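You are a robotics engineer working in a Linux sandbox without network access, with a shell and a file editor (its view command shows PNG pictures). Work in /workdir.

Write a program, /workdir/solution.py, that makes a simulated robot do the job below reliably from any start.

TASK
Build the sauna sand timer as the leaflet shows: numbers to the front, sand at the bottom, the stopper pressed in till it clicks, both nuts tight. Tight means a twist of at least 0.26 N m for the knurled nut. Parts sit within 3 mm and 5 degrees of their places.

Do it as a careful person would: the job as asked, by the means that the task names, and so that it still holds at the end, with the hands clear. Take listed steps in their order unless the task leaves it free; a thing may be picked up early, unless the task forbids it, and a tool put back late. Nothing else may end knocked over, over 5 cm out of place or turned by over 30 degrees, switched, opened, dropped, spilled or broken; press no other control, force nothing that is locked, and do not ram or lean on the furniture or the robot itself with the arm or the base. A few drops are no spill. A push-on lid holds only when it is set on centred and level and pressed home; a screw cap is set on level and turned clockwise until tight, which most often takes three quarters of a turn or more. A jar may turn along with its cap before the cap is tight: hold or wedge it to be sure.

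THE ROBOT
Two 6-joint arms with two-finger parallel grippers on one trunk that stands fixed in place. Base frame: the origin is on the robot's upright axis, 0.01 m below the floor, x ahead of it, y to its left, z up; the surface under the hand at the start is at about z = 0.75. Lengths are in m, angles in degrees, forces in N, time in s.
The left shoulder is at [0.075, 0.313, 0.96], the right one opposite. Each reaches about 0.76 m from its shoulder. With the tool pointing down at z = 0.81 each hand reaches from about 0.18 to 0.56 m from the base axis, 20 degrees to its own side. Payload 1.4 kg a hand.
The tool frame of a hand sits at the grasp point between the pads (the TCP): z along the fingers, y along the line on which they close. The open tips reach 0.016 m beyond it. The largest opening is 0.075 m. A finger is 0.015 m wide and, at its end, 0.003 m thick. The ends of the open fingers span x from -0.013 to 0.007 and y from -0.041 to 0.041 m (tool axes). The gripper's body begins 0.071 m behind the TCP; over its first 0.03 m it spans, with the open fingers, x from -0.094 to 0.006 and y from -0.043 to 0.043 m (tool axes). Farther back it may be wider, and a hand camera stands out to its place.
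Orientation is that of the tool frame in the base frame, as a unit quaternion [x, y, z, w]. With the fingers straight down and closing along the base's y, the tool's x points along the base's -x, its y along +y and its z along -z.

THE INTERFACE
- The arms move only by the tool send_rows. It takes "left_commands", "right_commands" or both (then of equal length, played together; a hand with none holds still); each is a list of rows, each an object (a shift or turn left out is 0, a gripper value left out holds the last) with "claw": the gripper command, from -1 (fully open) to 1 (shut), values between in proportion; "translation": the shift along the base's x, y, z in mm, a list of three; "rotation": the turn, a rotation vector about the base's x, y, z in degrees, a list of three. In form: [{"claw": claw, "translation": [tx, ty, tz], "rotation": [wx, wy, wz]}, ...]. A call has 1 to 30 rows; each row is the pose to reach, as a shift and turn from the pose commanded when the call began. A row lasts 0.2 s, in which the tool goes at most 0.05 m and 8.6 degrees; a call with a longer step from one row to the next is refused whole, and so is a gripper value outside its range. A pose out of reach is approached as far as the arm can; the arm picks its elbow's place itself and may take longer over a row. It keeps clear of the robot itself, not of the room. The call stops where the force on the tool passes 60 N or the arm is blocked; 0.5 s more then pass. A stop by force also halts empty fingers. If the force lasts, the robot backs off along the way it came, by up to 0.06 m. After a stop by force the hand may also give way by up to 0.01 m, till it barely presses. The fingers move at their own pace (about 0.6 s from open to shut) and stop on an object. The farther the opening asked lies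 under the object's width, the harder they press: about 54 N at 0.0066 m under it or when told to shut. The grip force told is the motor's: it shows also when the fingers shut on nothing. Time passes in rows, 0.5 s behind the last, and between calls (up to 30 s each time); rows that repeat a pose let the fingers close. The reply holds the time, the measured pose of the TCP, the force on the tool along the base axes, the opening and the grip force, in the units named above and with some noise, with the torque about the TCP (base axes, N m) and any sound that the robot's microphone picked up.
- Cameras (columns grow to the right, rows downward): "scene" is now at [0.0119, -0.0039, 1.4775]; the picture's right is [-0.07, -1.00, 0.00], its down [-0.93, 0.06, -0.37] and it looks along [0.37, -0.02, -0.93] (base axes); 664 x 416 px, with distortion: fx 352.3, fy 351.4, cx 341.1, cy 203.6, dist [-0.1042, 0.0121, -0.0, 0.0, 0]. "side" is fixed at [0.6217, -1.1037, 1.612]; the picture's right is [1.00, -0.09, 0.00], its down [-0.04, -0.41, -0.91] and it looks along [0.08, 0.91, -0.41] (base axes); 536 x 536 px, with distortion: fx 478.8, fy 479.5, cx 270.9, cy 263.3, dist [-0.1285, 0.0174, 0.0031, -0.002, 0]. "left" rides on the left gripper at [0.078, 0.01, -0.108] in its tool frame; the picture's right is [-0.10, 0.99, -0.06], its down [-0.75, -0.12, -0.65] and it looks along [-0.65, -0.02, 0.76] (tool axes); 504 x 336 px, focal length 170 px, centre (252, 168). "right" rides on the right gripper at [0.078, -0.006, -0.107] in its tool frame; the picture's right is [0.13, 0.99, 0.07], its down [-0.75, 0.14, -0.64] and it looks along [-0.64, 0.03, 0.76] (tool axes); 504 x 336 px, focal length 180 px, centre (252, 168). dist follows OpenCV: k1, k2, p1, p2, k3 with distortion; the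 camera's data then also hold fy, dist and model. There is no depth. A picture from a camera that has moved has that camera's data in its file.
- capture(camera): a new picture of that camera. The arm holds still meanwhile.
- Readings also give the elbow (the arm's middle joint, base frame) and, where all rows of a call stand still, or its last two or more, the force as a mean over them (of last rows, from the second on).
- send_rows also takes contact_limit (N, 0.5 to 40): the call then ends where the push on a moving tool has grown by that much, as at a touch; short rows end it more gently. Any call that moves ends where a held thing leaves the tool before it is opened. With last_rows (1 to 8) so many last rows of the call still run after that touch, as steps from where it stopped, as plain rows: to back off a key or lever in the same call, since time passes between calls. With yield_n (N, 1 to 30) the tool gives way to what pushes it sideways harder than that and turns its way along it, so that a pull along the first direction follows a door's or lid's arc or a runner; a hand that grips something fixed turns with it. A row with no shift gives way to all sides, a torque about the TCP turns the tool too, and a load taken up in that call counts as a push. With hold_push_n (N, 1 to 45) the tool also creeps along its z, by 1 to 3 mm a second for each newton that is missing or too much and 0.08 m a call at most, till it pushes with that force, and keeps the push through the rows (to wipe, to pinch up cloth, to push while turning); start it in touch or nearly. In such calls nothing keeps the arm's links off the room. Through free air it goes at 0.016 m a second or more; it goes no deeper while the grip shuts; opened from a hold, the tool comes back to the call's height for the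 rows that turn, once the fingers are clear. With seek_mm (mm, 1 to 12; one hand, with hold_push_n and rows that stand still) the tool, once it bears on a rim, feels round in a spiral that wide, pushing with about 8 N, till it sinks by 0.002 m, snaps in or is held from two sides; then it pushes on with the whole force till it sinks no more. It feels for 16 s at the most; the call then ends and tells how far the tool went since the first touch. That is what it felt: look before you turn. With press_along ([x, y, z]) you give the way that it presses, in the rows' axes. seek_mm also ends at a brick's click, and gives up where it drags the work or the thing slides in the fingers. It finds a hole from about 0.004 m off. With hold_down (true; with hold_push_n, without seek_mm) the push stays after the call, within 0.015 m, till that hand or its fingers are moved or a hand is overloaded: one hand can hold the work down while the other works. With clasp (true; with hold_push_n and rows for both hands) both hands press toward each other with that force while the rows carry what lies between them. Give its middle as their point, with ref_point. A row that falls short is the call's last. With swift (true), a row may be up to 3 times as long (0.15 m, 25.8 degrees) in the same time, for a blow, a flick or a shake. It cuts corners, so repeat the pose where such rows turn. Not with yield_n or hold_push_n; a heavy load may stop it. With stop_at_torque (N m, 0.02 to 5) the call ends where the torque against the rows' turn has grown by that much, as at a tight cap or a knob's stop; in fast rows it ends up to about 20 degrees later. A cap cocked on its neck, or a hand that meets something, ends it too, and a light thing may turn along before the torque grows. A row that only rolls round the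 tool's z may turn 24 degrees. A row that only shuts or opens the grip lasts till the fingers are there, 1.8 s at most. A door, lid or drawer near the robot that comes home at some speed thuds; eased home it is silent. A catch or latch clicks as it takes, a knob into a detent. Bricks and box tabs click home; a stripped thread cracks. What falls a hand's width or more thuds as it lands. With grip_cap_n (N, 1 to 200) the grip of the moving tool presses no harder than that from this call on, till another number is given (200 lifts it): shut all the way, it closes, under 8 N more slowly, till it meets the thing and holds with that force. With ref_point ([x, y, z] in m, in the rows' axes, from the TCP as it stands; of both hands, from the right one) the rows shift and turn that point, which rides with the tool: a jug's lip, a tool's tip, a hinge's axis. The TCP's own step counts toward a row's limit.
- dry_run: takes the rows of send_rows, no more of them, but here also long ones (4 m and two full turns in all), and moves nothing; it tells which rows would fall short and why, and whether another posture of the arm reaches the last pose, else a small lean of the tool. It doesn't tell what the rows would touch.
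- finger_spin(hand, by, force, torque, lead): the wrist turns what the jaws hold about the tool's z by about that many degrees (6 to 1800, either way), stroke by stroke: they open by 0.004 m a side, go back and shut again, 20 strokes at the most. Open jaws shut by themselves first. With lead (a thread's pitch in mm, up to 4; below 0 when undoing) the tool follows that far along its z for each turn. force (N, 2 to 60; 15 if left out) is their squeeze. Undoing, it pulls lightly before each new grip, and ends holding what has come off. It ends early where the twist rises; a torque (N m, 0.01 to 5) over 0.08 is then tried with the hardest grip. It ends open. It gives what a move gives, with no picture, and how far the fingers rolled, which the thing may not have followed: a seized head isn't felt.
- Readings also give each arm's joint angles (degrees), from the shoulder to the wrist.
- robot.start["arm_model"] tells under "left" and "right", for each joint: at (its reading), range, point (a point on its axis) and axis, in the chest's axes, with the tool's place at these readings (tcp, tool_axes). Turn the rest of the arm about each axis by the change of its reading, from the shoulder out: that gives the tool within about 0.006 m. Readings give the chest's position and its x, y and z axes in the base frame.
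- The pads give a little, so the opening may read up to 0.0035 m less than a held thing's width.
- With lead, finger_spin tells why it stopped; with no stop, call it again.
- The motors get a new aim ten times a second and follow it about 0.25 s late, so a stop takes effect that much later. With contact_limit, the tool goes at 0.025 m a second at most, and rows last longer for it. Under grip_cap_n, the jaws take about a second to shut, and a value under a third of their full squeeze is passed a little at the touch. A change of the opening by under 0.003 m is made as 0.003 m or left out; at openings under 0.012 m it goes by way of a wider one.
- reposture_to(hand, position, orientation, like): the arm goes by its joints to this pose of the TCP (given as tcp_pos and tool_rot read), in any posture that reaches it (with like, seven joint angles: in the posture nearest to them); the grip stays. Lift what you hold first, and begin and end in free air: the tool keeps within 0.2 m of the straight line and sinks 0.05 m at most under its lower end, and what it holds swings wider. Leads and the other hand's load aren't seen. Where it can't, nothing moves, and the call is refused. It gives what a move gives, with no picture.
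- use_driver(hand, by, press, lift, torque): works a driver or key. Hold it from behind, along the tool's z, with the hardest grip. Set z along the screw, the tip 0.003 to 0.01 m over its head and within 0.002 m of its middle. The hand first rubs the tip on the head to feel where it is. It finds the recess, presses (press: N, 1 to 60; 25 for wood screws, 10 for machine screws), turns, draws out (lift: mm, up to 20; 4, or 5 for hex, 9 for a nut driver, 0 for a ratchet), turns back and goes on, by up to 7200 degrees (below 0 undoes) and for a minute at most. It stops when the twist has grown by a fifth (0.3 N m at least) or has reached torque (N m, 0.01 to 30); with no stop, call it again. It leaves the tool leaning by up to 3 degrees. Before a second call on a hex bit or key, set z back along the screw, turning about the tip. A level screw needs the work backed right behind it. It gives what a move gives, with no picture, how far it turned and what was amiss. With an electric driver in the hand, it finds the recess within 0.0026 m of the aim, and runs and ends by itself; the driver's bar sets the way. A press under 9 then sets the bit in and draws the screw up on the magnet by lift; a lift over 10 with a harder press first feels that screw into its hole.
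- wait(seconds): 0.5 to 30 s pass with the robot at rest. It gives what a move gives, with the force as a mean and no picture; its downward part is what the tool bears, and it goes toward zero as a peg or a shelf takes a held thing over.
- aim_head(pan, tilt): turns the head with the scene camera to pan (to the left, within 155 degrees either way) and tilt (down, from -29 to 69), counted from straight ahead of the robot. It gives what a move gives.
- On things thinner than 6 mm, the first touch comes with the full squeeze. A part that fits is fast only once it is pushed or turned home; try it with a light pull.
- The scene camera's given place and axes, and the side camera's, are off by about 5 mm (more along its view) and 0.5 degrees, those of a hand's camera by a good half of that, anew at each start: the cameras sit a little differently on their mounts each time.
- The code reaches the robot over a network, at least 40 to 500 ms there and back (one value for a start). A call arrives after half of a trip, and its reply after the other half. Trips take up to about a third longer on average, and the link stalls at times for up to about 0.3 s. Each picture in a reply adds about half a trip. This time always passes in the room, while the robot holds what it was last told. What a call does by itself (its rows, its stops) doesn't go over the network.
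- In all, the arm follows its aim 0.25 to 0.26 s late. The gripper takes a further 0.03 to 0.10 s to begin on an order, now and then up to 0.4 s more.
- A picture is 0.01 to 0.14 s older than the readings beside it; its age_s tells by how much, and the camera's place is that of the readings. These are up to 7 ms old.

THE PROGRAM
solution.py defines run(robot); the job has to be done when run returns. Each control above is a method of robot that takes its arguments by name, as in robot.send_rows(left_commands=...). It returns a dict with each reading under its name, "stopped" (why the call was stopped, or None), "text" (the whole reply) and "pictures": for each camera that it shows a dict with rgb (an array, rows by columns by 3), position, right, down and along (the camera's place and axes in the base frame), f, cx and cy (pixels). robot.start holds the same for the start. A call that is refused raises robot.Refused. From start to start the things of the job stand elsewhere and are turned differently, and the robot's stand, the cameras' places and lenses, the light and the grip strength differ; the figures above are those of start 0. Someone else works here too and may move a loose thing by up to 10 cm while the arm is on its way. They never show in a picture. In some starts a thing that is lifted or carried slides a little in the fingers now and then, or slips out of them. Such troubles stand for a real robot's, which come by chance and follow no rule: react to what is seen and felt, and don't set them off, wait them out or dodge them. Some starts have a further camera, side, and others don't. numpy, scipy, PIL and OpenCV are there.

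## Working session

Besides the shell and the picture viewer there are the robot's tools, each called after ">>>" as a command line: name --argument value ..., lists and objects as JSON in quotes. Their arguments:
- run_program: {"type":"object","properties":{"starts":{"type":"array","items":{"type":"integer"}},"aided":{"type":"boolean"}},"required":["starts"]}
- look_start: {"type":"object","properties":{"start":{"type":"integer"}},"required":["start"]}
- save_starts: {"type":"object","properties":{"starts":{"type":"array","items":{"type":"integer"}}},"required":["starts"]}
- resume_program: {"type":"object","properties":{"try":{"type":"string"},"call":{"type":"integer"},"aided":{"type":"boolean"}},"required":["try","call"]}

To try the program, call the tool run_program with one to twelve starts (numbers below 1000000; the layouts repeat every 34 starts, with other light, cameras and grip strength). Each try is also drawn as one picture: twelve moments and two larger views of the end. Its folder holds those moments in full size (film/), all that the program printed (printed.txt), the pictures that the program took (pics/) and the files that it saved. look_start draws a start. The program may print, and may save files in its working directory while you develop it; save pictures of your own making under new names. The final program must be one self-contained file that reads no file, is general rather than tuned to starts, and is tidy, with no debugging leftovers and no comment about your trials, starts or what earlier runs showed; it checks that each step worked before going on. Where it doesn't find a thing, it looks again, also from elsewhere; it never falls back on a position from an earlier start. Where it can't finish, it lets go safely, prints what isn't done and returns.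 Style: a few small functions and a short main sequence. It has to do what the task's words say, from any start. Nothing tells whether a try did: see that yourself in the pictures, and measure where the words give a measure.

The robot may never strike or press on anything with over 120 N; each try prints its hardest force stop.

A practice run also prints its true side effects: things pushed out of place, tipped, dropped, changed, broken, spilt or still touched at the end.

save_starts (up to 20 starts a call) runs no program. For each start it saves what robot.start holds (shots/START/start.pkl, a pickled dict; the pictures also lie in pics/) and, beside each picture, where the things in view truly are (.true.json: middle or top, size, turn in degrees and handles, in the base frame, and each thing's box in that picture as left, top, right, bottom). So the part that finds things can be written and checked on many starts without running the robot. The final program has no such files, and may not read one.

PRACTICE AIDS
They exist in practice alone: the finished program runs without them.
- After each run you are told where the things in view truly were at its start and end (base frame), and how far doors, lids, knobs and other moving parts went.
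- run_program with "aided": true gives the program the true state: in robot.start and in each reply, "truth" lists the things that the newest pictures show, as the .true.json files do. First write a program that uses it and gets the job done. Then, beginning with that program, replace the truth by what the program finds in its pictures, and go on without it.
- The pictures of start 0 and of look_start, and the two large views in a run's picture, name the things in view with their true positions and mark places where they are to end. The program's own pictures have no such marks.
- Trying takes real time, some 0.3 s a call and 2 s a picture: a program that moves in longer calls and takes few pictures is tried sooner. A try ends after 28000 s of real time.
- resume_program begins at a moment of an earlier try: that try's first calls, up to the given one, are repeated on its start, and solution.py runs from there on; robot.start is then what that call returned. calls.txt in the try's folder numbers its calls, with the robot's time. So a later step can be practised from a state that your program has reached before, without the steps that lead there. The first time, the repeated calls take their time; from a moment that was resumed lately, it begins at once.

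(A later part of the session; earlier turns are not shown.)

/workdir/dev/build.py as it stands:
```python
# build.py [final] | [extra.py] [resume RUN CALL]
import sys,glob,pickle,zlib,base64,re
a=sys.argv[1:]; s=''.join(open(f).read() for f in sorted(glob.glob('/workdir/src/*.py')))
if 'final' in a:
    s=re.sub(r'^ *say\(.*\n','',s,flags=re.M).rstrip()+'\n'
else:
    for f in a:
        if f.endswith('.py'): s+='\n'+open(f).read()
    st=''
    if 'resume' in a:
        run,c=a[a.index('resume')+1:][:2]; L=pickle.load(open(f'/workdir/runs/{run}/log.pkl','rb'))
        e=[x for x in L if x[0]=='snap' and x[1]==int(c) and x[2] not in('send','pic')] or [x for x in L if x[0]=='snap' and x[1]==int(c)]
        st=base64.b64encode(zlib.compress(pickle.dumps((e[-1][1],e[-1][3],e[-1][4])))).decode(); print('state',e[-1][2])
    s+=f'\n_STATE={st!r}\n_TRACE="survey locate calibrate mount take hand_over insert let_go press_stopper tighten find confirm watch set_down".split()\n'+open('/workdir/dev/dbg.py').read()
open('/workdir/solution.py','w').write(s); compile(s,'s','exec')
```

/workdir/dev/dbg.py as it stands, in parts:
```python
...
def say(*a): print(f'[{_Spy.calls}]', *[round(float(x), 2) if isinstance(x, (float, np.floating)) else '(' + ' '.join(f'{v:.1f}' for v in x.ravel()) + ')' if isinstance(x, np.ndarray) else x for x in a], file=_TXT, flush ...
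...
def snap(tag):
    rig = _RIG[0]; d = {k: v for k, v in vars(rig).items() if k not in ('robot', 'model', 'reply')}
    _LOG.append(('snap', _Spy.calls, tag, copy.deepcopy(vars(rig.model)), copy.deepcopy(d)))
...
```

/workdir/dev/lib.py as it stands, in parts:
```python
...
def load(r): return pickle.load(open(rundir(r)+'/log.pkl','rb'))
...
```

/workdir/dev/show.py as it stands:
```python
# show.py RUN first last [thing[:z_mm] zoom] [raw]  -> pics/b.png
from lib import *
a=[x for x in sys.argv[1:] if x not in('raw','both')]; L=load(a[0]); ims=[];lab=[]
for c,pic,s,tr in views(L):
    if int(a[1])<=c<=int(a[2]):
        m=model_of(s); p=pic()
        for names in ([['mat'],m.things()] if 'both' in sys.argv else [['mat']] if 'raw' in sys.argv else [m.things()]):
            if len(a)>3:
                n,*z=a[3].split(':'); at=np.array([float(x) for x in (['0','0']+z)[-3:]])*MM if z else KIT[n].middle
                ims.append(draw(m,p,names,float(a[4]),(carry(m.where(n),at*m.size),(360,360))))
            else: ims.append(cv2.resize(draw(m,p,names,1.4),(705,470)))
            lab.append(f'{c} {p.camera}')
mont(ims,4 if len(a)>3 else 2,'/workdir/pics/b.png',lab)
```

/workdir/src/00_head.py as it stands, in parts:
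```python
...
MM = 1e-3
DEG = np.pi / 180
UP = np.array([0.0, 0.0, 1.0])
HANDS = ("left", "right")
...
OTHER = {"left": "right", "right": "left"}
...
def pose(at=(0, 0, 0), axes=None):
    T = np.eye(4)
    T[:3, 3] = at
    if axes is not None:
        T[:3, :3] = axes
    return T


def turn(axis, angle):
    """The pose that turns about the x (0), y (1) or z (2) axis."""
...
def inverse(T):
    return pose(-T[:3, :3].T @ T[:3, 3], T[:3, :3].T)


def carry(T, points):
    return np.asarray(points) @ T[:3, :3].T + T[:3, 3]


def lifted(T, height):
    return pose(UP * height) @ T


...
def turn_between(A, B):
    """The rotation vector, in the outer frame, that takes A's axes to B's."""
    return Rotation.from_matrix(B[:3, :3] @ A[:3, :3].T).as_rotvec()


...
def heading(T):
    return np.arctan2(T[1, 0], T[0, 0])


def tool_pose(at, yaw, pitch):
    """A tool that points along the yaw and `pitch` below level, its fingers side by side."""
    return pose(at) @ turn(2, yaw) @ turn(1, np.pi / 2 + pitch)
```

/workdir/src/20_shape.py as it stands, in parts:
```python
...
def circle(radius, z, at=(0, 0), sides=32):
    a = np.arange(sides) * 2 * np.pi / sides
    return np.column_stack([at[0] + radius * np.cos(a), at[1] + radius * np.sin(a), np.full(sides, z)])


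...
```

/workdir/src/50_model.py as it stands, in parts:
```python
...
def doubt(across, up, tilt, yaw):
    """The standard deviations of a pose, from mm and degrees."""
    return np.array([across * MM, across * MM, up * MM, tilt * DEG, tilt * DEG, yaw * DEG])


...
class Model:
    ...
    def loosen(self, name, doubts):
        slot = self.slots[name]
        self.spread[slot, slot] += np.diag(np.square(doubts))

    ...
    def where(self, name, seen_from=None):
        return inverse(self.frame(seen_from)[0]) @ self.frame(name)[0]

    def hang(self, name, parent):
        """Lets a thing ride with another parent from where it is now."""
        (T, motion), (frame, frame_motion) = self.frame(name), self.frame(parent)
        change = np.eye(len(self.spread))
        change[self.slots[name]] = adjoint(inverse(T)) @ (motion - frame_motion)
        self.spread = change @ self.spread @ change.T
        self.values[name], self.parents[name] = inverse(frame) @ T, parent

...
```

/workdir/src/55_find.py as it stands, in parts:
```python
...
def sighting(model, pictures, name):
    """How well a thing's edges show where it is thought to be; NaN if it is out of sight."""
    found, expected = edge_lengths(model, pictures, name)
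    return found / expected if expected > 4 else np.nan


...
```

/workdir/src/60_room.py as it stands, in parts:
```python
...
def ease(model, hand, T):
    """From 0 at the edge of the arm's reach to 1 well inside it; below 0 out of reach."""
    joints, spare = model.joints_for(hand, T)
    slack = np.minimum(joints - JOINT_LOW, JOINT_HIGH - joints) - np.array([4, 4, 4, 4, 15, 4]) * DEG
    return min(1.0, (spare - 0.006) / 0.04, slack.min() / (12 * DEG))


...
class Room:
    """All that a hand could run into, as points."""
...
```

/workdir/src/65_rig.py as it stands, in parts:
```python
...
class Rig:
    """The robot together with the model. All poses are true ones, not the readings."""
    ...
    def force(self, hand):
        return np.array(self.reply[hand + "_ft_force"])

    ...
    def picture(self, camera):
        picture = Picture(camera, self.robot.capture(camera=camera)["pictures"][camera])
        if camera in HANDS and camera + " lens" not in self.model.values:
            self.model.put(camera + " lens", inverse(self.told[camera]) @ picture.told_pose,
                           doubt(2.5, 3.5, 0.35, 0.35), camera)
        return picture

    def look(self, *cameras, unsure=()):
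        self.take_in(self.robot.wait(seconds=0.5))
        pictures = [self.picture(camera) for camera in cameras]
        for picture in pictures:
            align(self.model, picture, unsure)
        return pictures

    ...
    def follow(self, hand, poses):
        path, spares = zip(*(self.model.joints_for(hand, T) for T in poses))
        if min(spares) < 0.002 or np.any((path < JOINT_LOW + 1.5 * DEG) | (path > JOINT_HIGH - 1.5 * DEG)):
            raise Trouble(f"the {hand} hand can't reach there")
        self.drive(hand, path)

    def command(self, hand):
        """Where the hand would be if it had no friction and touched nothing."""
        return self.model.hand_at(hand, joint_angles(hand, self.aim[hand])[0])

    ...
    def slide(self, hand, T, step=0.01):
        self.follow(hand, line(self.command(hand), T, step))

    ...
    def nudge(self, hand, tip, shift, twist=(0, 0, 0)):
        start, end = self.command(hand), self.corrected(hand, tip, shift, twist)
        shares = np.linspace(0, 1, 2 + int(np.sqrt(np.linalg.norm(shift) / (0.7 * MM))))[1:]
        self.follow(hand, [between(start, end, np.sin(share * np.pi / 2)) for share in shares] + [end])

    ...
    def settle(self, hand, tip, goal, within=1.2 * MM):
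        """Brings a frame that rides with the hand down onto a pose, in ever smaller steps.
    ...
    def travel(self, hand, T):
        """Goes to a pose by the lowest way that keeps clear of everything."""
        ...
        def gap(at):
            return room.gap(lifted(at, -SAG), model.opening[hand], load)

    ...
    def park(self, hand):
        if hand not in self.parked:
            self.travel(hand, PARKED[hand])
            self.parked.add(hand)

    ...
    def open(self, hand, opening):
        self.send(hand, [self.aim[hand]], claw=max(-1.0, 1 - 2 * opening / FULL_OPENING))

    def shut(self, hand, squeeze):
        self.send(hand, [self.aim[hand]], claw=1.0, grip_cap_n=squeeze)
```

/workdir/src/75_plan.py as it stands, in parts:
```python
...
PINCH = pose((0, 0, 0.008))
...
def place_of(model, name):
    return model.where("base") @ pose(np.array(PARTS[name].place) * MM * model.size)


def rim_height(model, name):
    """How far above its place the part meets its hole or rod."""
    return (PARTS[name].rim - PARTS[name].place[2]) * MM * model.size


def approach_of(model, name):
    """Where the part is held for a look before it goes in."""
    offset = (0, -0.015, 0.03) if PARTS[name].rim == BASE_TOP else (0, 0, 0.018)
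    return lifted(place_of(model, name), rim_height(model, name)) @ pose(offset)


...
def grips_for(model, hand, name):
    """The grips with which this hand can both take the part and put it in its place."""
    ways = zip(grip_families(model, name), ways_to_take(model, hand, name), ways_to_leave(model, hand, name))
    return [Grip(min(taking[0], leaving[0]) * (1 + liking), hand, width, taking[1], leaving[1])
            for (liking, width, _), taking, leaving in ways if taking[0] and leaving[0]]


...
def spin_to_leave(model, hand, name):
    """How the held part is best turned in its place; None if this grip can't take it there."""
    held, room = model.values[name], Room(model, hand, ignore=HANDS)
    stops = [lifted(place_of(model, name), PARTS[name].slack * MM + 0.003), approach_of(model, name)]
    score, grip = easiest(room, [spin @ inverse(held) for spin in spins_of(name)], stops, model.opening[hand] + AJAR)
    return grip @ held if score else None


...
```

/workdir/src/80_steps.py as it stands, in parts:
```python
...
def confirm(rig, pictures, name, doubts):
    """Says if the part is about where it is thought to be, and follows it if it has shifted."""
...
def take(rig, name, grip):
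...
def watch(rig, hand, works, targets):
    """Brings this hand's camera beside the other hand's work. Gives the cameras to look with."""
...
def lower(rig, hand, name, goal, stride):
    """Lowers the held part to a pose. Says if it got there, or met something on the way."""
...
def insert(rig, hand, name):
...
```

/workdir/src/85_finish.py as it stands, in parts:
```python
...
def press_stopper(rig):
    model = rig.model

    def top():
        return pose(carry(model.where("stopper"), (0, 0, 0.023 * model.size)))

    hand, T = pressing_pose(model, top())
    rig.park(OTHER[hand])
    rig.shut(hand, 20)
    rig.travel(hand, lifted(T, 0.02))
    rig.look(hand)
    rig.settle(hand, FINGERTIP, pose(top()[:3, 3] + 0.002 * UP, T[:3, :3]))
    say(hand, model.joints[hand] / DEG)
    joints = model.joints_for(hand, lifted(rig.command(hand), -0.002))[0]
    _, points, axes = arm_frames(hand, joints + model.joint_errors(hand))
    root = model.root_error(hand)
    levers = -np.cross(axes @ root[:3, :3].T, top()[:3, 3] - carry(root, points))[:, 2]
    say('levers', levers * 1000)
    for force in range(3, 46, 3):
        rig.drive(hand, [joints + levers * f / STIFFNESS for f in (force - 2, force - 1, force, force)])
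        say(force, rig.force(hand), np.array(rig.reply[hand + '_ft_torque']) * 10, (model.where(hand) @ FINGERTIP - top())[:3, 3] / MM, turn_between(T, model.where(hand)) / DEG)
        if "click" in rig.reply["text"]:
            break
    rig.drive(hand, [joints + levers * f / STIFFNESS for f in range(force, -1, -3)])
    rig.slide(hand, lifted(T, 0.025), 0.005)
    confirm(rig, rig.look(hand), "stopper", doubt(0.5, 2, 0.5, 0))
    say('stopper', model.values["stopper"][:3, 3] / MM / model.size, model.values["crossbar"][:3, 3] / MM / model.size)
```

```bash
cd /workdir && sed -i 's/if "click" in rig.reply\["text"\]/if "heard" in rig.reply["text"]/' src/85_finish.py && cat > dev/m3.py <<'EOF'
def run(robot):
    rig = Rig(robot); model = rig.model; hand, name = 'right', 'nut 2'
    take(rig, name, max(grips_for(rig.model, hand, name), key=lambda g: g.score))
    spin, rim = spin_to_leave(model, hand, name), rim_height(model, name)
    def goal(at): return at @ spin @ inverse(model.values[name])
    def level(height): return lifted(place_of(model, name), height)
    def state():
        E = inverse(place_of(model, name)) @ model.where(name) @ inverse(spin)
        return E[:3, 3] / MM, turn_between(np.eye(4), E) / DEG, rig.force(hand)
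    rig.travel(hand, goal(approach_of(model, name)))
    ring = np.vstack([circle(12, z, sides=6) for z in (-8, 5, 20)]) * MM
    cameras = watch(rig, OTHER[hand], [goal(level(rim)), goal(level(0))], carry(level(rim), ring))
    confirm(rig, rig.look(*cameras), name, doubt(3, 3, 4, 2))
    rig.settle(hand, model.values[name], level(rim + 0.010) @ spin, 1.5 * MM)
    for height in (0.005, 0.003, 0.003, 0.003):
        confirm(rig, rig.look(*cameras), name, doubt(3, 3, 4, 2))
        say('held', model.values[name][:3, 3] / MM, *state())
        if rig.settle(hand, model.values[name], level(rim + height) @ spin, 0.5 * MM) and height < 0.004:
            break
    lower(rig, hand, name, level(0) @ spin, 3 * MM)
    rig.look(*cameras)
    say('at', rim / MM, *state())
    snap('here')
EOF
python dev/build.py dev/m3.py resume 022_start28 546
```

```text
state end
```

>>> resume_program --try "022_start28" --call 546 --aided true

```text
start 28: the program ran to its end; ended at 1144 s after 62 calls; force stops 0; side effects: timer nut0 is still touched; picture: runs/023_start28/film.png
truly, at the start (base frame, m): minute scale middle [0.522, 0.269, 0.808], turned -91.0 degrees; sand glass middle [0.517, 0.164, 0.813], turned -154.0 degrees; spindle middle [0.4, 0.273, 0.804], turned -122.0 degrees; spindle middle [0.384, 0.189, 0.804], turned -145.0 degrees; timer crossbar middle [0.499, -0.237, 0.77], turned 105.0 degrees; timer washer middle [0.414, -0.243, 0.766], turned -67.0 degrees; timer washer middle [0.41, -0.308, 0.766], turned 87.0 degrees; rubber stopper middle [0.353, -0.109, 0.767], turned 134.0 degrees; knurled nut middle [0.34, -0.256, 0.764], turned -21.0 degrees; knurled nut middle [0.306, -0.313, 0.764], turned -179.0 degrees; timer base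 middle [0.455, -0.015, 0.826], turned -93.0 degrees; sand timer kit board middle [0.423, -0.014, 0.764], turned -93.0 degrees
truly, at the end (base frame, m): minute scale middle [0.474, -0.015, 0.814], turned -92.0 degrees; sand glass middle [0.452, -0.015, 0.819], turned -169.0 degrees; spindle middle [0.453, 0.039, 0.823], turned -147.0 degrees; spindle middle [0.449, -0.068, 0.823], turned -158.0 degrees; timer crossbar middle [0.451, -0.014, 0.877], turned -92.0 degrees; timer washer middle [0.453, 0.04, 0.886], turned -48.0 degrees; timer washer middle [0.45, -0.068, 0.886], turned 101.0 degrees; rubber stopper middle [0.451, -0.014, 0.887], turned 134.0 degrees; knurled nut middle [0.449, -0.068, 0.905], turned -7.0 degrees; knurled nut middle [0.306, -0.313, 0.764], turned -179.0 degrees; timer base middle [0.454, -0.015, 0.826], turned -92.0 degrees; sand timer kit board middle [0.423, -0.013, 0.764], turned -93.0 degrees; timer leaflet middle [0.758, 0.007, 0.877], turned -95.0 degrees; sauna pail kit board middle [0.418, -0.013, 0.488], turned -93.0 degrees
```

```bash
cd /workdir && grep -v -e settle -e confirm runs/023_start28/log.txt; n=$(tail -1 runs/023_start28/log.txt | tr -d '[]' | cut -d' ' -f1); cd dev; python show.py 28 $((n-16)) $n base:56:-3:146 5 both
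```

```text
[546] > take nut 2
[552] sight nut 2 0.88 0.88
[555] off (-2.1 -0.3 0.5)
[557] sight nut 2 0.88 0.89
[560] off (1.6 0.0 0.6)
[561] width 24.82 24.0 20.7
[564] sight nut 2 0.67 0.66
[565] > watch left
[570] sight nut 2 0.5 0.53
[578] sight nut 2 0.55 0.57
[578] held (7.9 -0.1 17.7) (-0.4 -0.1 18.7) (0.5 -0.2 0.0) (-0.4 -0.7 0.4)
[583] sight nut 2 0.5 0.45
[583] held (8.0 -0.1 17.6) (-0.3 -0.2 13.1) (0.5 -0.2 0.0) (-0.1 -1.3 0.3)
[590] sight nut 2 0.53 0.47
[590] held (8.0 -0.1 17.6) (0.5 0.3 10.6) (0.5 -0.4 -0.6) (-0.1 0.2 -0.6)
[598] sight nut 2 0.59 0.53
[598] held (7.9 -0.0 17.7) (0.8 0.3 8.7) (0.6 -0.1 -0.6) (0.6 1.1 0.5)
[603]    lower (-0.1 0.3 -8.7) 1.82 (0.1 -0.1 0.9)
[604]    lower (-0.1 0.2 -8.5) 4.62 (0.2 -1.1 3.8)
[605]    lower (-0.2 0.1 -8.4) 7.5 (0.0 -1.0 5.0)
[608] at 7.73 (0.5 0.7 8.4) (0.6 -0.0 -0.6) (-0.7 -0.3 4.5)
[608] cpu 7
```

View /workdir/pics/b.png

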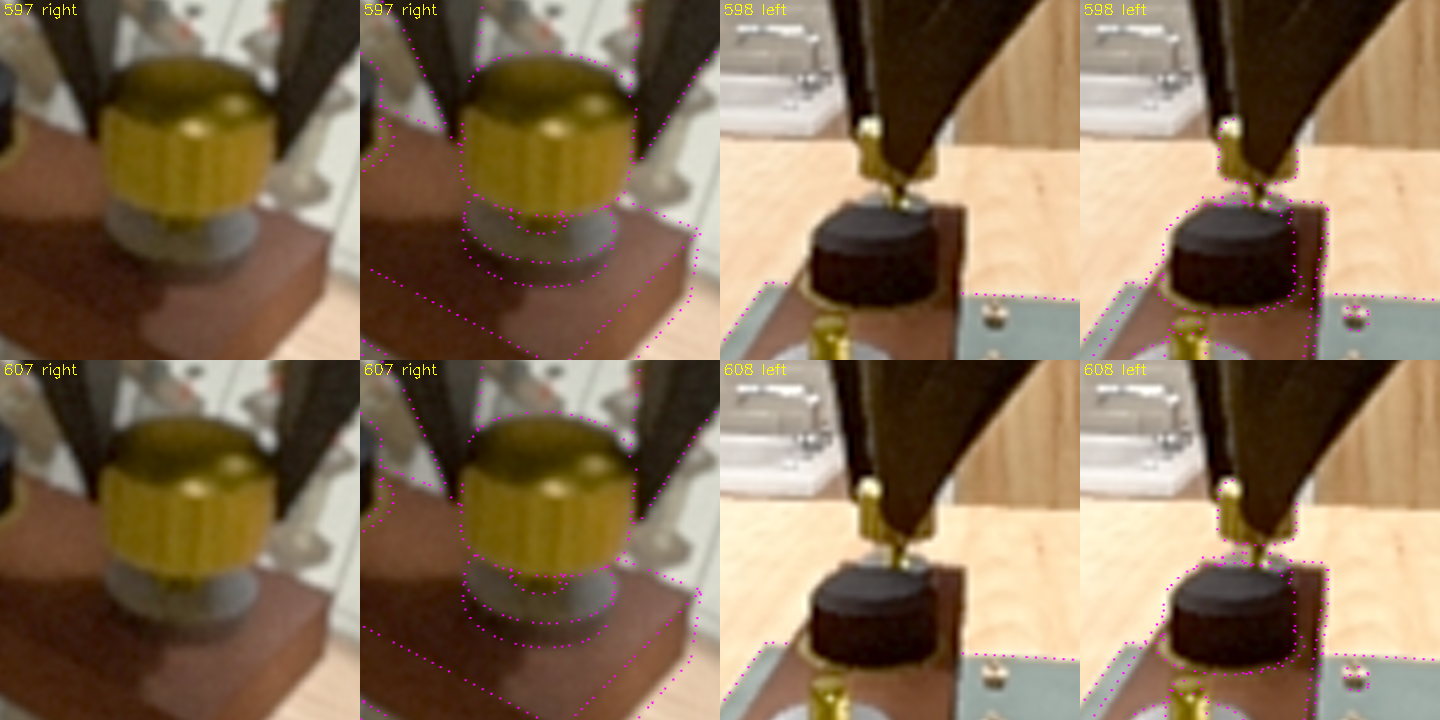

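```bash
cd /workdir && cat > dev/m3.py <<'EOF'
def run(robot):
    rig = Rig(robot); model = rig.model; hand, name = 'right', 'nut 2'
    def truth():
        return [(np.array(t['middle']) * 1000, t.get('turn')) for t in rig.robot.capture(camera=hand)['truth'] if 'nut' in t['name']][:1]
    def state():
        E = inverse(place_of(model, name)) @ model.where(name)
        tq = np.array(rig.reply[hand + '_ft_torque']) + np.cross((model.where(hand) - model.where(name))[:3, 3], rig.force(hand))
        return E[:3, 3] / MM, E[:2, 2] / DEG, heading(E) / DEG, rig.force(hand), tq * 10
    rig.park('left')
    say(*state(), model.joints[hand] / DEG)
    say(rig.robot.capture(camera=hand)['truth'])
    def about(T, a):
        C = pose(model.where(name)[:3, 3]); return C @ turn(2, a * DEG) @ inverse(C) @ T
    say([(a, round(ease(model, hand, about(model.where(hand), a)), 1)) for a in range(-140, 141, 20)])
    T0 = model.where(hand); off = (rig.command(hand) - T0)[:3, 3]; C = pose(model.where(name)[:3, 3])
    def at(a): return pose(off) @ C @ turn(2, a * DEG) @ inverse(C) @ T0
    for a in range(0, -60, -20):
        rig.follow(hand, [at(a - d) for d in (4, 8, 12, 16, 20)]); say(*state())
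    rig.look(hand); say(*state())
    say([t for t in rig.robot.capture(camera=hand)['truth'] if 'nut' in str(t)])
    for i in range(8):
        rig.nudge(hand, PINCH, 0.003 * UP); say(*state())
    rig.look(hand); say(*state())
EOF
python dev/build.py dev/m3.py resume 023_start28 608
```

```text
state end
```

>>> resume_program --try "023_start28" --call 608 --aided true

```text
start 28: the program ran to its end; ended at 1179 s after 19 calls; force stops 0; side effects: timer nut0 is still touched; picture: runs/024_start28/film.png
truly, at the start (base frame, m): minute scale middle [0.522, 0.269, 0.808], turned -91.0 degrees; sand glass middle [0.517, 0.164, 0.813], turned -154.0 degrees; spindle middle [0.4, 0.273, 0.804], turned -122.0 degrees; spindle middle [0.384, 0.189, 0.804], turned -145.0 degrees; timer crossbar middle [0.499, -0.237, 0.77], turned 105.0 degrees; timer washer middle [0.414, -0.243, 0.766], turned -67.0 degrees; timer washer middle [0.41, -0.308, 0.766], turned 87.0 degrees; rubber stopper middle [0.353, -0.109, 0.767], turned 134.0 degrees; knurled nut middle [0.34, -0.256, 0.764], turned -21.0 degrees; knurled nut middle [0.306, -0.313, 0.764], turned -179.0 degrees; timer base middle [0.455, -0.015, 0.826], turned -93.0 degrees; sand timer kit board middle [0.423, -0.014, 0.764], turned -93.0 degrees
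truly, at the end (base frame, m): minute scale middle [0.473, -0.014, 0.816], turned -93.0 degrees; sand glass middle [0.451, -0.014, 0.82], turned -170.0 degrees; spindle middle [0.453, 0.04, 0.823], turned -147.0 degrees; spindle middle [0.448, -0.066, 0.825], turned -158.0 degrees; timer crossbar middle [0.45, -0.011, 0.879], turned -93.0 degrees; timer washer middle [0.452, 0.042, 0.887], turned -48.0 degrees; timer washer middle [0.448, -0.065, 0.888], turned 100.0 degrees; rubber stopper middle [0.45, -0.011, 0.889], turned 133.0 degrees; knurled nut middle [0.448, -0.065, 0.907], turned -68.0 degrees; knurled nut middle [0.306, -0.313, 0.764], turned -179.0 degrees; timer base middle [0.454, -0.013, 0.827], turned -93.0 degrees; sand timer kit board middle [0.423, -0.013, 0.764], turned -93.0 degrees; timer leaflet middle [0.758, 0.007, 0.877], turned -95.0 degrees; sauna pail kit board middle [0.418, -0.013, 0.488], turned -93.0 degrees
```

```bash
cd /workdir && cut -c1-700 runs/024_start28/log.txt
```

```text
[610] (0.4 0.7 8.4) (0.1 -0.7) 14.3 (0.3 -0.5 3.5) (-1.4 0.8 0.2) (32.1 21.8 96.7 28.6 93.9 2.6)
[611] [{'name': 'minute scale', 'centre': [0.474, -0.015, 0.814], 'size': [0.048, 0.005, 0.101], 'yaw': -92.0, 'tilt': 0, 'foot_top_z': [0.763, 0.865]}, {'name': 'sand glass', 'centre': [0.452, -0.015, 0.819], 'size': [0.025, 0.025, 0.111], 'yaw': -169.0, 'tilt': 0, 'foot_top_z': [0.763, 0.874]}, {'name': 'spindle', 'centre': [0.453, 0.039, 0.823], 'size': [0.02, 0.02, 0.096], 'yaw': -147.0, 'tilt': 0, 'foot_top_z': [0.775, 0.87]}, {'name': 'spindle', 'centre': [0.449, -0.067, 0.823], 'size': [0.02, 0.02, 0.096], 'yaw': -158.0, 'tilt': 0, 'foot_top_z': [0.775, 0.87]}, {'name': 'timer crossbar', 'centre': [0.451, -0.014, 0.877], 'size': [0.143, 0.042, 0.013],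 'yaw': -92.0, 'tilt': 0, 'foot_to
[611] [(-140, np.float64(-3.4)), (-120, np.float64(-3.0)), (-100, np.float64(-1.3)), (-80, np.float64(0.6)), (-60, 1.0), (-40, 1.0), (-20, 1.0), (0, 1.0), (20, 1.0), (40, 1.0), (60, 1.0), (80, 1.0), (100, np.float64(-0.7)), (120, np.float64(-2.8)), (140, np.float64(-3.3))]
[612] (-0.3 0.4 8.2) (-0.1 -1.7) -5.11 (-0.7 -1.6 1.3) (0.1 1.0 0.4)
[613] (-0.2 0.4 8.2) (-0.6 -1.6) -25.15 (-0.7 -1.0 1.6) (-1.1 0.8 0.4)
[614] (-0.2 0.4 8.0) (-1.0 -1.1) -45.4 (-1.6 -2.8 0.7) (-0.4 -0.2 0.8)
[616] (0.9 1.2 8.1) (-1.1 -1.0) -45.63 (-0.7 -1.8 0.9) (-0.5 0.6 0.7)
[617] [{'name': 'minute scale', 'centre': [0.474, -0.015, 0.814], 'size': [0.048, 0.005, 0.101], 'yaw': -92.0, 'tilt': 0, 'foot_top_z': [0.763, 0.865]}, {'name': 'knurled nut', 'centre': [0.449, -0.068, 0.905], 'size': [0.025, 0.025, 0.017], 'yaw': -67.0, 'tilt': 0, 'foot_top_z': [0.896, 0.913]}, {'name': 'knurled nut', 'centre': [0.306, -0.313, 0.764], 'size': [0.025, 0.025, 0.017], 'yaw': -179.0, 'tilt': 0, 'foot_top_z': [0.756, 0.773]}]
[618] (0.9 1.2 8.2) (-1.1 -1.0) -45.63 (-1.1 -2.0 0.2) (-0.7 -0.1 0.4)
[619] (0.9 1.2 8.2) (-1.1 -0.9) -46.0 (-1.3 -2.0 -1.9) (0.0 -1.5 0.5)
[620] (0.9 0.7 8.4) (-1.1 -0.8) -46.11 (-2.2 -1.8 -1.8) (0.8 -1.8 0.5)
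[621] (0.7 0.7 8.7) (-1.2 -0.6) -46.33 (-2.3 -2.6 -3.6) (1.3 -2.3 0.4)
[622] (0.5 0.5 9.0) (-1.1 -0.6) -46.31 (-2.3 -1.6 -5.0) (0.4 -2.7 0.4)
[623] (0.3 0.4 9.7) (-1.3 -0.3) -46.38 (-1.4 -1.6 -4.6) (0.6 -1.6 0.1)
[624] (-0.4 0.1 10.1) (-1.2 -0.1) -46.33 (-1.1 -2.2 -5.8) (0.0 -1.5 0.4)
[625] (-1.2 -1.0 11.7) (-1.3 0.3) -46.29 (-0.4 -2.1 -6.4) (-0.1 -1.7 0.8)
[627] (0.3 0.2 8.6) (-0.8 0.7) -46.69 (-0.4 -1.6 -5.4) (0.0 -0.7 0.2)
[627] cpu 1
```

```bash
cd /workdir && cat > dev/m3.py <<'EOF'
def stroke_of(model, name):
    best = (0, None, None)
    for hand, pitch in itertools.product(HANDS, range(82, 10, -8)):
        room, place = Room(model, hand, ignore=(*HANDS, name)), pose(place_of(model, name)[:3, 3])
        grips = [tool_pose(UP * 0.012 * model.size, yaw * DEG, pitch * DEG) @ inverse(PINCH) for yaw in range(150, -151, -5)]
        free = [ease(model, hand, lifted(place, 0.01) @ g) > 0.3 and room.gap(place @ g, 0.046) > 0.002 for g in grips]
        for ok, run in itertools.groupby(zip(free, grips), key=lambda p: p[0]):
            run = [g for _, g in run]
            if ok and len(run) > best[0]:
                best = (len(run), hand, run); say(hand, pitch, len(run) * 5)
    return best[1:]

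def run(robot):
    rig = Rig(robot); model = rig.model; hand, name = 'right', 'nut 2'
    def truth():
        return [(t['centre'], t['yaw']) for t in rig.robot.capture(camera=hand)['truth'] if 'knurled' in t['name'] or 'crossbar' in t['name']][:2]
    def state():
        E = inverse(place_of(model, name)) @ model.where(hand) @ PINCH
        tq = np.array(rig.reply[hand + '_ft_torque']) + np.cross((model.where(hand) - model.where(name))[:3, 3], rig.force(hand))
        return E[:3, 3] / MM, rig.force(hand), tq * 10
    model.hang(name, 'base')
    rig.open(hand, 0.046)
    hand, stroke = stroke_of(model, name)
    rig.slide(hand, lifted(model.where(hand), 0.02))
    def nut(): return pose(model.where(name)[:3, 3])
    rig.travel(hand, lifted(nut(), 0.02) @ stroke[0])
    for count in range(17):
        if count % 2 == 0:
            rig.look(hand); say('nut', model.values[name][:3, 3] / MM / model.size, sighting(model, [rig.picture(hand)], name), truth())
        rig.settle(hand, PINCH, nut() @ stroke[0] @ PINCH, 1.5 * MM)
        rig.shut(hand, 12)
        say('shut', *state(), rig.reply[hand + '_finger_force'], model.opening[hand] / MM)
        off, held = (rig.command(hand) - model.where(hand))[2, 3], inverse(nut() @ stroke[0]) @ model.where(hand)
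        rig.follow(hand, [nut() @ g @ pose(held[:3, 3]) for g in stroke[1:]])
        say('end', *state())
        model.loosen(name, doubt(0, 0.8, 0, 0)); model.loosen('base', doubt(0.5, 0, 0, 0.4))
        rig.open(hand, 0.046)
        rig.follow(hand, [lifted(nut(), 0.006) @ g for g in stroke[::-1]])
        snap('here')
EOF
python dev/build.py dev/m3.py resume 024_start28 617
```

```text
state send
```

>>> resume_program --try "024_start28" --call 617 --aided true

```text
start 28: the program ran to its end; ended at 1690 s after 193 calls; force stops 0; side effects: timer nut0 is still touched; picture: runs/025_start28/film.png
truly, at the start (base frame, m): minute scale middle [0.522, 0.269, 0.808], turned -91.0 degrees; sand glass middle [0.517, 0.164, 0.813], turned -154.0 degrees; spindle middle [0.4, 0.273, 0.804], turned -122.0 degrees; spindle middle [0.384, 0.189, 0.804], turned -145.0 degrees; timer crossbar middle [0.499, -0.237, 0.77], turned 105.0 degrees; timer washer middle [0.414, -0.243, 0.766], turned -67.0 degrees; timer washer middle [0.41, -0.308, 0.766], turned 87.0 degrees; rubber stopper middle [0.353, -0.109, 0.767], turned 134.0 degrees; knurled nut middle [0.34, -0.256, 0.764], turned -21.0 degrees; knurled nut middle [0.306, -0.313, 0.764], turned -179.0 degrees; timer base middle [0.455, -0.015, 0.826], turned -93.0 degrees; sand timer kit board middle [0.423, -0.014, 0.764], turned -93.0 degrees
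truly, at the end (base frame, m): minute scale middle [0.471, -0.015, 0.814], turned -93.0 degrees; sand glass middle [0.452, -0.015, 0.819], turned -170.0 degrees; spindle middle [0.455, 0.04, 0.823], turned -146.0 degrees; spindle middle [0.449, -0.067, 0.823], turned -159.0 degrees; timer crossbar middle [0.452, -0.013, 0.877], turned -93.0 degrees; timer washer middle [0.454, 0.039, 0.886], turned -50.0 degrees; timer washer middle [0.45, -0.067, 0.886], turned 98.0 degrees; rubber stopper middle [0.452, -0.013, 0.887], turned 133.0 degrees; knurled nut middle [0.449, -0.068, 0.897], turned 46.0 degrees; knurled nut middle [0.306, -0.313, 0.764], turned -179.0 degrees; timer base middle [0.455, -0.014, 0.826], turned -93.0 degrees; sand timer kit board middle [0.423, -0.013, 0.764], turned -93.0 degrees; timer leaflet middle [0.758, 0.007, 0.877], turned -95.0 degrees; sauna pail kit board middle [0.418, -0.013, 0.488], turned -93.0 degrees
d
    raise Trouble(self.reply["stopped"] or f"the {hand} hand fell short")
<run_path>.Trouble: stopped in row 1 (right hand): the held thing left the tool; the commanded pose is now the measured one
```

```bash
cd /workdir && grep -v settle runs/025_start28/log.txt | cut -c1-200
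```

```text
[618] left 58 90
[618] left 50 120
[618] left 42 130
[618] left 34 140
[618] right 82 205
[626] nut (56.9 -2.2 147.0) 0.64 [([0.451, -0.014, 0.877], -92.0), ([0.449, -0.068, 0.905], -67.0)]
[632] shut (0.5 0.4 18.6) (0.7 0.2 -0.4) (-0.3 0.1 -0.1) 13.0 24.3
[634] end (-0.9 -0.9 17.9) (-2.5 -0.5 2.0) (1.1 -2.2 0.8)
[643] shut (0.7 -0.5 19.0) (-0.3 -0.2 0.0) (0.2 -0.7 -0.0) 8.8 24.0
[645] end (-0.4 -1.0 17.7) (-0.3 -1.0 1.6) (0.9 -1.9 0.4)
[653] nut (57.0 -2.2 145.8) 0.74 [([0.451, -0.014, 0.877], -93.0), ([0.449, -0.068, 0.903], -104.0)]
[658] shut (0.4 0.2 18.8) (2.5 0.9 1.8) (-1.0 2.1 -0.3) 10.4 24.0
[660] end (-1.0 -0.6 18.6) (0.1 0.7 2.3) (-0.1 -0.5 0.4)
[669] shut (1.0 0.7 16.5) (0.5 -0.9 0.3) (-0.0 0.5 -0.1) 9.8 24.5
[671] end (-1.5 -0.7 15.8) (1.7 1.5 2.0) (0.4 0.1 0.4)
[679] nut (57.0 -2.2 144.5) 0.68 [([0.451, -0.013, 0.877], -93.0), ([0.449, -0.068, 0.902], -142.0)]
[685] shut (0.9 1.0 17.1) (-0.4 0.7 0.9) (-0.0 -1.0 -0.1) 8.2 24.0
[687] end (-1.6 -0.8 16.8) (0.7 0.4 3.3) (0.1 0.4 0.3)
[696] shut (0.6 0.7 18.1) (0.5 0.3 0.3) (0.2 0.3 -0.3) 12.7 24.5
[698] end (-1.3 -0.6 17.7) (2.8 -0.7 4.4) (0.3 0.8 0.4)
[706] nut (57.0 -2.2 143.2) 0.65 [([0.451, -0.013, 0.877], -93.0), ([0.449, -0.068, 0.901], 180.0)]
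[711] shut (1.1 1.1 15.1) (2.1 -0.3 0.2) (-0.1 1.0 -0.1) 7.5 24.0
[713] end (-2.3 -1.5 14.6) (0.1 1.4 1.0) (-0.6 0.1 0.4)
[723] shut (1.0 1.0 13.0) (1.5 -0.4 0.8) (0.4 0.8 0.2) 12.5 24.3
[725] end (-2.0 -1.4 12.4) (3.2 2.2 2.1) (-0.4 1.3 0.2)
[733] nut (57.0 -2.1 141.9) 0.62 [([0.451, -0.013, 0.877], -93.0), ([0.449, -0.068, 0.899], 143.0)]
[739] shut (0.7 1.3 13.3) (0.2 -1.2 -0.1) (0.0 1.2 -0.0) 8.9 24.3
[741] end (-2.4 -1.3 13.0) (2.6 2.3 3.9) (-0.9 1.7 0.3)
[752] shut (-0.1 0.8 15.5) (0.1 0.0 0.7) (0.0 0.3 -0.3) 9.4 23.8
[754] end (-1.3 -0.8 15.0) (0.8 1.1 2.8) (-0.1 -1.0 0.5)
[762] nut (57.0 -2.1 140.6) 0.56 [([0.451, -0.013, 0.877], -93.0), ([0.449, -0.068, 0.898], 104.0)]
[767] shut (0.2 0.5 13.6) (0.4 0.5 -0.1) (-0.7 0.2 -0.1) 13.6 24.5
[769] end (-1.2 -0.7 13.1) (1.2 1.4 2.7) (0.3 -0.8 0.3)
[778] shut (-0.5 0.0 13.5) (0.8 -0.4 1.0) (0.4 0.5 -0.0) 7.8 24.0
[780] end (-0.3 -0.7 12.4) (-0.5 0.4 2.3) (-0.4 -0.0 0.9)
[788] nut (57.0 -2.1 139.3) 0.66 [([0.451, -0.013, 0.877], -93.0), ([0.449, -0.068, 0.897], 66.0)]
[795] shut (-0.0 -0.1 8.0) (0.9 -0.3 0.5) (0.2 0.2 -0.0) 9.7 24.5
[797] end (9.3 3.1 8.6) (3.7 -0.1 3.2) (-0.4 1.1 1.0)
[808] shut (0.1 0.2 11.5) (-0.3 -0.8 -0.6) (0.1 0.2 -0.2) 11.0 23.8
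[810] TEXT ['stopped in row 1 (right hand): the held thing left the tool; the commanded pose is now the measured one']
[810] Traceback (most recent call last):
  File "solution.py", line 1562, in run
    try: _run(_Spy(robot))
         ~~~~^^^^^^^^^^^^^
  File "solution.py", line 1503, in run
    rig.follow(hand, [nut() @ g @ pose(held[:3, 3]) for g in stroke[1:]])
    ~~~~~~~~~~^^^^^^^^^^^^^^^^^^^^^^^^^^^^^^^^^^^^^^^^^^^^^^^^^^^^^^^^^^^
  File "solution.py", line 985, in follow
    self.drive(hand, path)
    ~~~~~~~~~~^^^^^^^^^^^^
  File "solution.py", line 979, in drive
    self.send(hand, [arm_frames(hand, joints)[0] for joints in path])
    ~~~~~~~~~^^^^^^^^^^^^^^^^^^^^^^^^^^^^^^^^^^^^^^^^^^^^^^^^^^^^^^^^
  File "solution.py", line 1536, in _s
    snap('send'); return _send(self, *a, **k)
                         ~~~~~^^^^^^^^^^^^^^^
  File "solution.py", line 975, in send
    raise Trouble(self.reply["stopped"] or f"the {hand} hand fell short")
<run_path>.Trouble: stopped in row 1 (right hand): the held thing left the tool; the commanded pose is now the measured one

[810] cpu 7
```

```bash
cd /workdir && cp dev/m3.py dev/m4.py && cat > dev/m3.py <<'EOF'
def run(robot):
    rig = Rig(robot); model = rig.model; hand, name = 'right', 'nut 2'
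    def truth():
        return [(t['yaw']) for t in rig.robot.capture(camera=hand)['truth'] if 'knurled' in t['name'] or 'crossbar' in t['name']][:2]
    def state():
        E = inverse(place_of(model, name)) @ model.where(hand) @ PINCH
        tq = np.array(rig.reply[hand + '_ft_torque']) + np.cross((model.where(hand) - model.where(name))[:3, 3], rig.force(hand))
        return E[:3, 3] / MM, turn_between(T0, model.where(hand))[2] / DEG, rig.force(hand), tq[2]
    rig.shut(hand, 200); say(rig.reply[hand + '_finger_force'])
    T0 = model.where(hand); A = rig.command(hand); C = pose(model.where(name)[:3, 3])
    for a in range(3, 100, 3):
        rig.follow(hand, [C @ turn(2, -a * DEG) @ inverse(C) @ A] * 3); say(a, *state(), truth() if a % 12 == 0 else '')
EOF
python dev/build.py dev/m3.py resume 025_start28 795
```

```text
state send
```

>>> resume_program --try "025_start28" --call 795 --aided true

```text
start 28: the program ran to its end; ended at 1708 s after 42 calls; force stops 0; side effects: timer nut0 is still touched; picture: runs/026_start28/film.png
truly, at the start (base frame, m): minute scale middle [0.522, 0.269, 0.808], turned -91.0 degrees; sand glass middle [0.517, 0.164, 0.813], turned -154.0 degrees; spindle middle [0.4, 0.273, 0.804], turned -122.0 degrees; spindle middle [0.384, 0.189, 0.804], turned -145.0 degrees; timer crossbar middle [0.499, -0.237, 0.77], turned 105.0 degrees; timer washer middle [0.414, -0.243, 0.766], turned -67.0 degrees; timer washer middle [0.41, -0.308, 0.766], turned 87.0 degrees; rubber stopper middle [0.353, -0.109, 0.767], turned 134.0 degrees; knurled nut middle [0.34, -0.256, 0.764], turned -21.0 degrees; knurled nut middle [0.306, -0.313, 0.764], turned -179.0 degrees; timer base middle [0.455, -0.015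, 0.826], turned -93.0 degrees; sand timer kit board middle [0.423, -0.014, 0.764], turned -93.0 degrees
truly, at the end (base frame, m): minute scale middle [0.473, -0.015, 0.815], turned -93.0 degrees; sand glass middle [0.452, -0.015, 0.819], turned -170.0 degrees; spindle middle [0.454, 0.039, 0.823], turned -147.0 degrees; spindle middle [0.448, -0.067, 0.823], turned -159.0 degrees; timer crossbar middle [0.451, -0.013, 0.877], turned -94.0 degrees; timer washer middle [0.453, 0.04, 0.886], turned -48.0 degrees; timer washer middle [0.448, -0.068, 0.886], turned 90.0 degrees; rubber stopper middle [0.45, -0.013, 0.888], turned 132.0 degrees; knurled nut middle [0.447, -0.068, 0.897], turned 9.0 degrees; knurled nut middle [0.306, -0.313, 0.764], turned -179.0 degrees; timer base middle [0.454, -0.014, 0.826], turned -93.0 degrees; sand timer kit board middle [0.423, -0.013, 0.764], turned -93.0 degrees; timer leaflet middle [0.758, 0.007, 0.877], turned -95.0 degrees; sauna pail kit board middle [0.418, -0.013, 0.488], turned -93.0 degrees
```

```bash
cd /workdir && grep -v settle runs/026_start28/log.txt | grep -v '^ ' | cut -c1-200
```

```text
[796] 52.4
[797] 3 (0.1 -0.4 7.9) -1.65 (0.2 0.0 -0.4) 0.08 
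[798] 6 (0.1 -0.3 8.1) -4.82 (0.3 0.2 -0.4) 0.08 
[799] 9 (0.4 -0.4 8.2) -7.42 (-0.2 0.7 -0.3) 0.08 
[801] 12 (0.5 -0.5 8.1) -10.41 (0.1 0.2 -0.4) 0.07 [-94.0, 56.0]
[802] 15 (0.5 -0.7 8.1) -13.38 (0.0 -0.5 0.5) 0.14 
[803] 18 (0.7 -0.6 8.1) -15.94 (-0.4 -2.1 1.0) 0.18 
[804] 21 (0.8 -0.7 8.3) -18.36 (-0.5 -1.4 0.0) 0.23 
[806] 24 (0.4 -0.2 8.5) -21.39 (0.4 -1.7 -1.2) 0.22 [-94.0, 45.0]
[807] 27 (0.6 0.0 8.4) -24.0 (-0.6 -1.6 0.3) 0.28 
[808] 30 (0.3 -0.3 8.3) -26.63 (-1.5 -3.0 0.6) 0.36 
[809] 33 (0.3 -0.2 8.4) -29.22 (-0.5 -2.9 0.1) 0.41 
[811] 36 (0.1 -0.3 8.5) -32.07 (-0.9 -3.6 0.2) 0.44 [-94.0, 36.0]
[812] 39 (0.1 -0.0 8.7) -35.32 (0.6 -0.9 -0.9) 0.43 
[813] 42 (-0.0 -0.2 8.5) -38.15 (-0.6 -2.7 0.1) 0.39 
[814] 45 (0.1 -0.2 8.6) -41.07 (-0.3 -1.8 1.2) 0.42 
[816] 48 (-0.1 -0.4 8.6) -43.33 (-2.2 -2.4 -0.8) 0.55 [-94.0, 34.0]
[817] 51 (-0.1 -0.2 8.6) -45.92 (-0.5 -2.3 0.2) 0.57 
[818] 54 (-0.1 -0.5 8.6) -51.44 (-0.7 -1.1 0.2) 0.2 
[819] 57 (-0.4 -0.7 8.6) -54.95 (-1.8 -2.8 0.0) 0.17 
[821] 60 (-0.2 -0.8 8.4) -57.24 (-0.6 -2.2 0.9) 0.18 [-94.0, 20.0]
[822] 63 (-0.2 -0.5 8.6) -58.7 (-1.4 -2.9 0.5) 0.47 
[823] 66 (-0.2 -0.5 8.6) -60.26 (-0.6 -0.9 0.3) 0.63 
[824] 69 (0.1 -0.6 8.6) -62.08 (-1.1 -2.2 -0.5) 0.84 
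[826] 72 (-0.1 -0.6 8.6) -64.46 (0.1 -2.8 0.3) 0.96 [-94.0, 17.0]
[827] 75 (-0.1 -0.8 8.6) -67.21 (-1.1 -1.2 0.4) 0.98 
[828] 78 (-0.4 -0.7 8.7) -70.3 (-1.2 -2.6 0.0) 0.96 
[829] 81 (-0.0 -0.8 8.7) -73.5 (-0.8 -2.2 0.0) 0.94 
[831] 84 (0.4 -1.0 9.0) -77.29 (-1.2 -2.8 -0.5) 0.83 [-94.0, 12.0]
[832] 87 (-0.1 -0.9 8.9) -80.98 (-1.0 -1.4 -0.1) 0.7 
[833] 90 (0.2 -0.9 9.0) -83.85 (0.2 -1.2 0.4) 0.68 
[834] 93 (0.1 -1.0 9.1) -86.88 (0.2 -0.3 -0.7) 0.73 
[836] 96 (0.4 -1.3 9.0) -89.72 (-0.4 -0.1 1.1) 0.77 [-94.0, 10.0]
[837] 99 (0.7 -1.4 9.0) -92.87 (0.5 -1.2 2.1) 0.71 
[837] cpu 1
```

```bash
cd /workdir && cat > /tmp/a.py <<'EOF'
import sys; sys.path.insert(0,'/workdir/dev')
from lib import *
last=None
for e in load('025_start28')+load('026_start28'):
    if e[0]=='call' and e[2]=='capture':
        t=[(x['centre'],x['tilt']) for x in e[4]['truth'] if 'scale' in x['name']]
        if t!=last: print(e[1],t)
        last=t; E=e
print(set(k for x in E[4]['truth'] for k in x), E[4].keys())
EOF
python /tmp/a.py; cat > dev/m3.py <<'EOF'
def run(robot):
    rig = Rig(robot); model = rig.model; hand, name = 'right', 'nut 2'
    def truth():
        return [(t['name'][-3:], t['yaw'], t['tilt']) for t in rig.robot.capture(camera=hand)['truth'] if 'crossbar' in t['name'] or abs(t['centre'][1] + 0.068) < 0.005]
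    def state():
        E = inverse(place_of(model, name)) @ model.where(hand) @ PINCH
        tq = np.array(rig.reply[hand + '_ft_torque']) + np.cross((model.where(hand) - model.where(name))[:3, 3], rig.force(hand))
        return E[:3, 3] / MM, turn_between(T0, model.where(hand))[2] / DEG, tq[2], model.opening[hand] / MM
    rig.open(hand, 0.046)
    rig.settle(hand, PINCH, lifted(model.where(hand) @ PINCH, 0.004), 1 * MM)
    rig.shut(hand, 200); say(rig.reply[hand + '_finger_force'])
    T0 = model.where(hand); A = rig.command(hand); C = pose(model.where(name)[:3, 3])
    for a in range(9, 85, 3):
        rig.follow(hand, [C @ turn(2, -a * DEG) @ inverse(C) @ A] * 3); say(a, *state(), truth())
EOF
python dev/build.py dev/m3.py resume 025_start28 795
```

```text
624 [([0.474, -0.015, 0.814], 0)]
651 [([0.473, -0.015, 0.814], 0)]
677 [([0.474, -0.015, 0.814], 0)]
801 [([0.473, -0.015, 0.814], 0)]
806 [([0.474, -0.015, 0.814], 0)]
811 [([0.473, -0.015, 0.814], 0)]
831 [([0.473, -0.015, 0.815], 1)]
{'size', 'name', 'tilt', 'foot_top_z', 'yaw', 'centre'} dict_keys(['stopped', 'text', 'taken', 'truth', 'pictures'])
state send
```

>>> resume_program --try "025_start28" --call 795 --aided true

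```text
start 28: the program ran to its end; ended at 1718 s after 57 calls; force stops 0; side effects: timer nut0 is still touched; picture: runs/027_start28/film.png
truly, at the start (base frame, m): minute scale middle [0.522, 0.269, 0.808], turned -91.0 degrees; sand glass middle [0.517, 0.164, 0.813], turned -154.0 degrees; spindle middle [0.4, 0.273, 0.804], turned -122.0 degrees; spindle middle [0.384, 0.189, 0.804], turned -145.0 degrees; timer crossbar middle [0.499, -0.237, 0.77], turned 105.0 degrees; timer washer middle [0.414, -0.243, 0.766], turned -67.0 degrees; timer washer middle [0.41, -0.308, 0.766], turned 87.0 degrees; rubber stopper middle [0.353, -0.109, 0.767], turned 134.0 degrees; knurled nut middle [0.34, -0.256, 0.764], turned -21.0 degrees; knurled nut middle [0.306, -0.313, 0.764], turned -179.0 degrees; timer base middle [0.455, -0.015, 0.826], turned -93.0 degrees; sand timer kit board middle [0.423, -0.014, 0.764], turned -93.0 degrees
truly, at the end (base frame, m): minute scale middle [0.473, -0.015, 0.815], turned -93.0 degrees; sand glass middle [0.451, -0.015, 0.819], turned -170.0 degrees; spindle middle [0.454, 0.039, 0.823], turned -147.0 degrees; spindle middle [0.448, -0.067, 0.823], turned -159.0 degrees; timer crossbar middle [0.451, -0.013, 0.877], turned -94.0 degrees; timer washer middle [0.452, 0.04, 0.886], turned -48.0 degrees; timer washer middle [0.448, -0.067, 0.886], turned 89.0 degrees; rubber stopper middle [0.45, -0.013, 0.888], turned 132.0 degrees; knurled nut middle [0.447, -0.068, 0.897], turned 7.0 degrees; knurled nut middle [0.306, -0.313, 0.764], turned -179.0 degrees; timer base middle [0.454, -0.014, 0.826], turned -93.0 degrees; sand timer kit board middle [0.423, -0.013, 0.764], turned -93.0 degrees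; timer leaflet middle [0.758, 0.007, 0.877], turned -95.0 degrees; sauna pail kit board middle [0.418, -0.013, 0.488], turned -93.0 degrees
```

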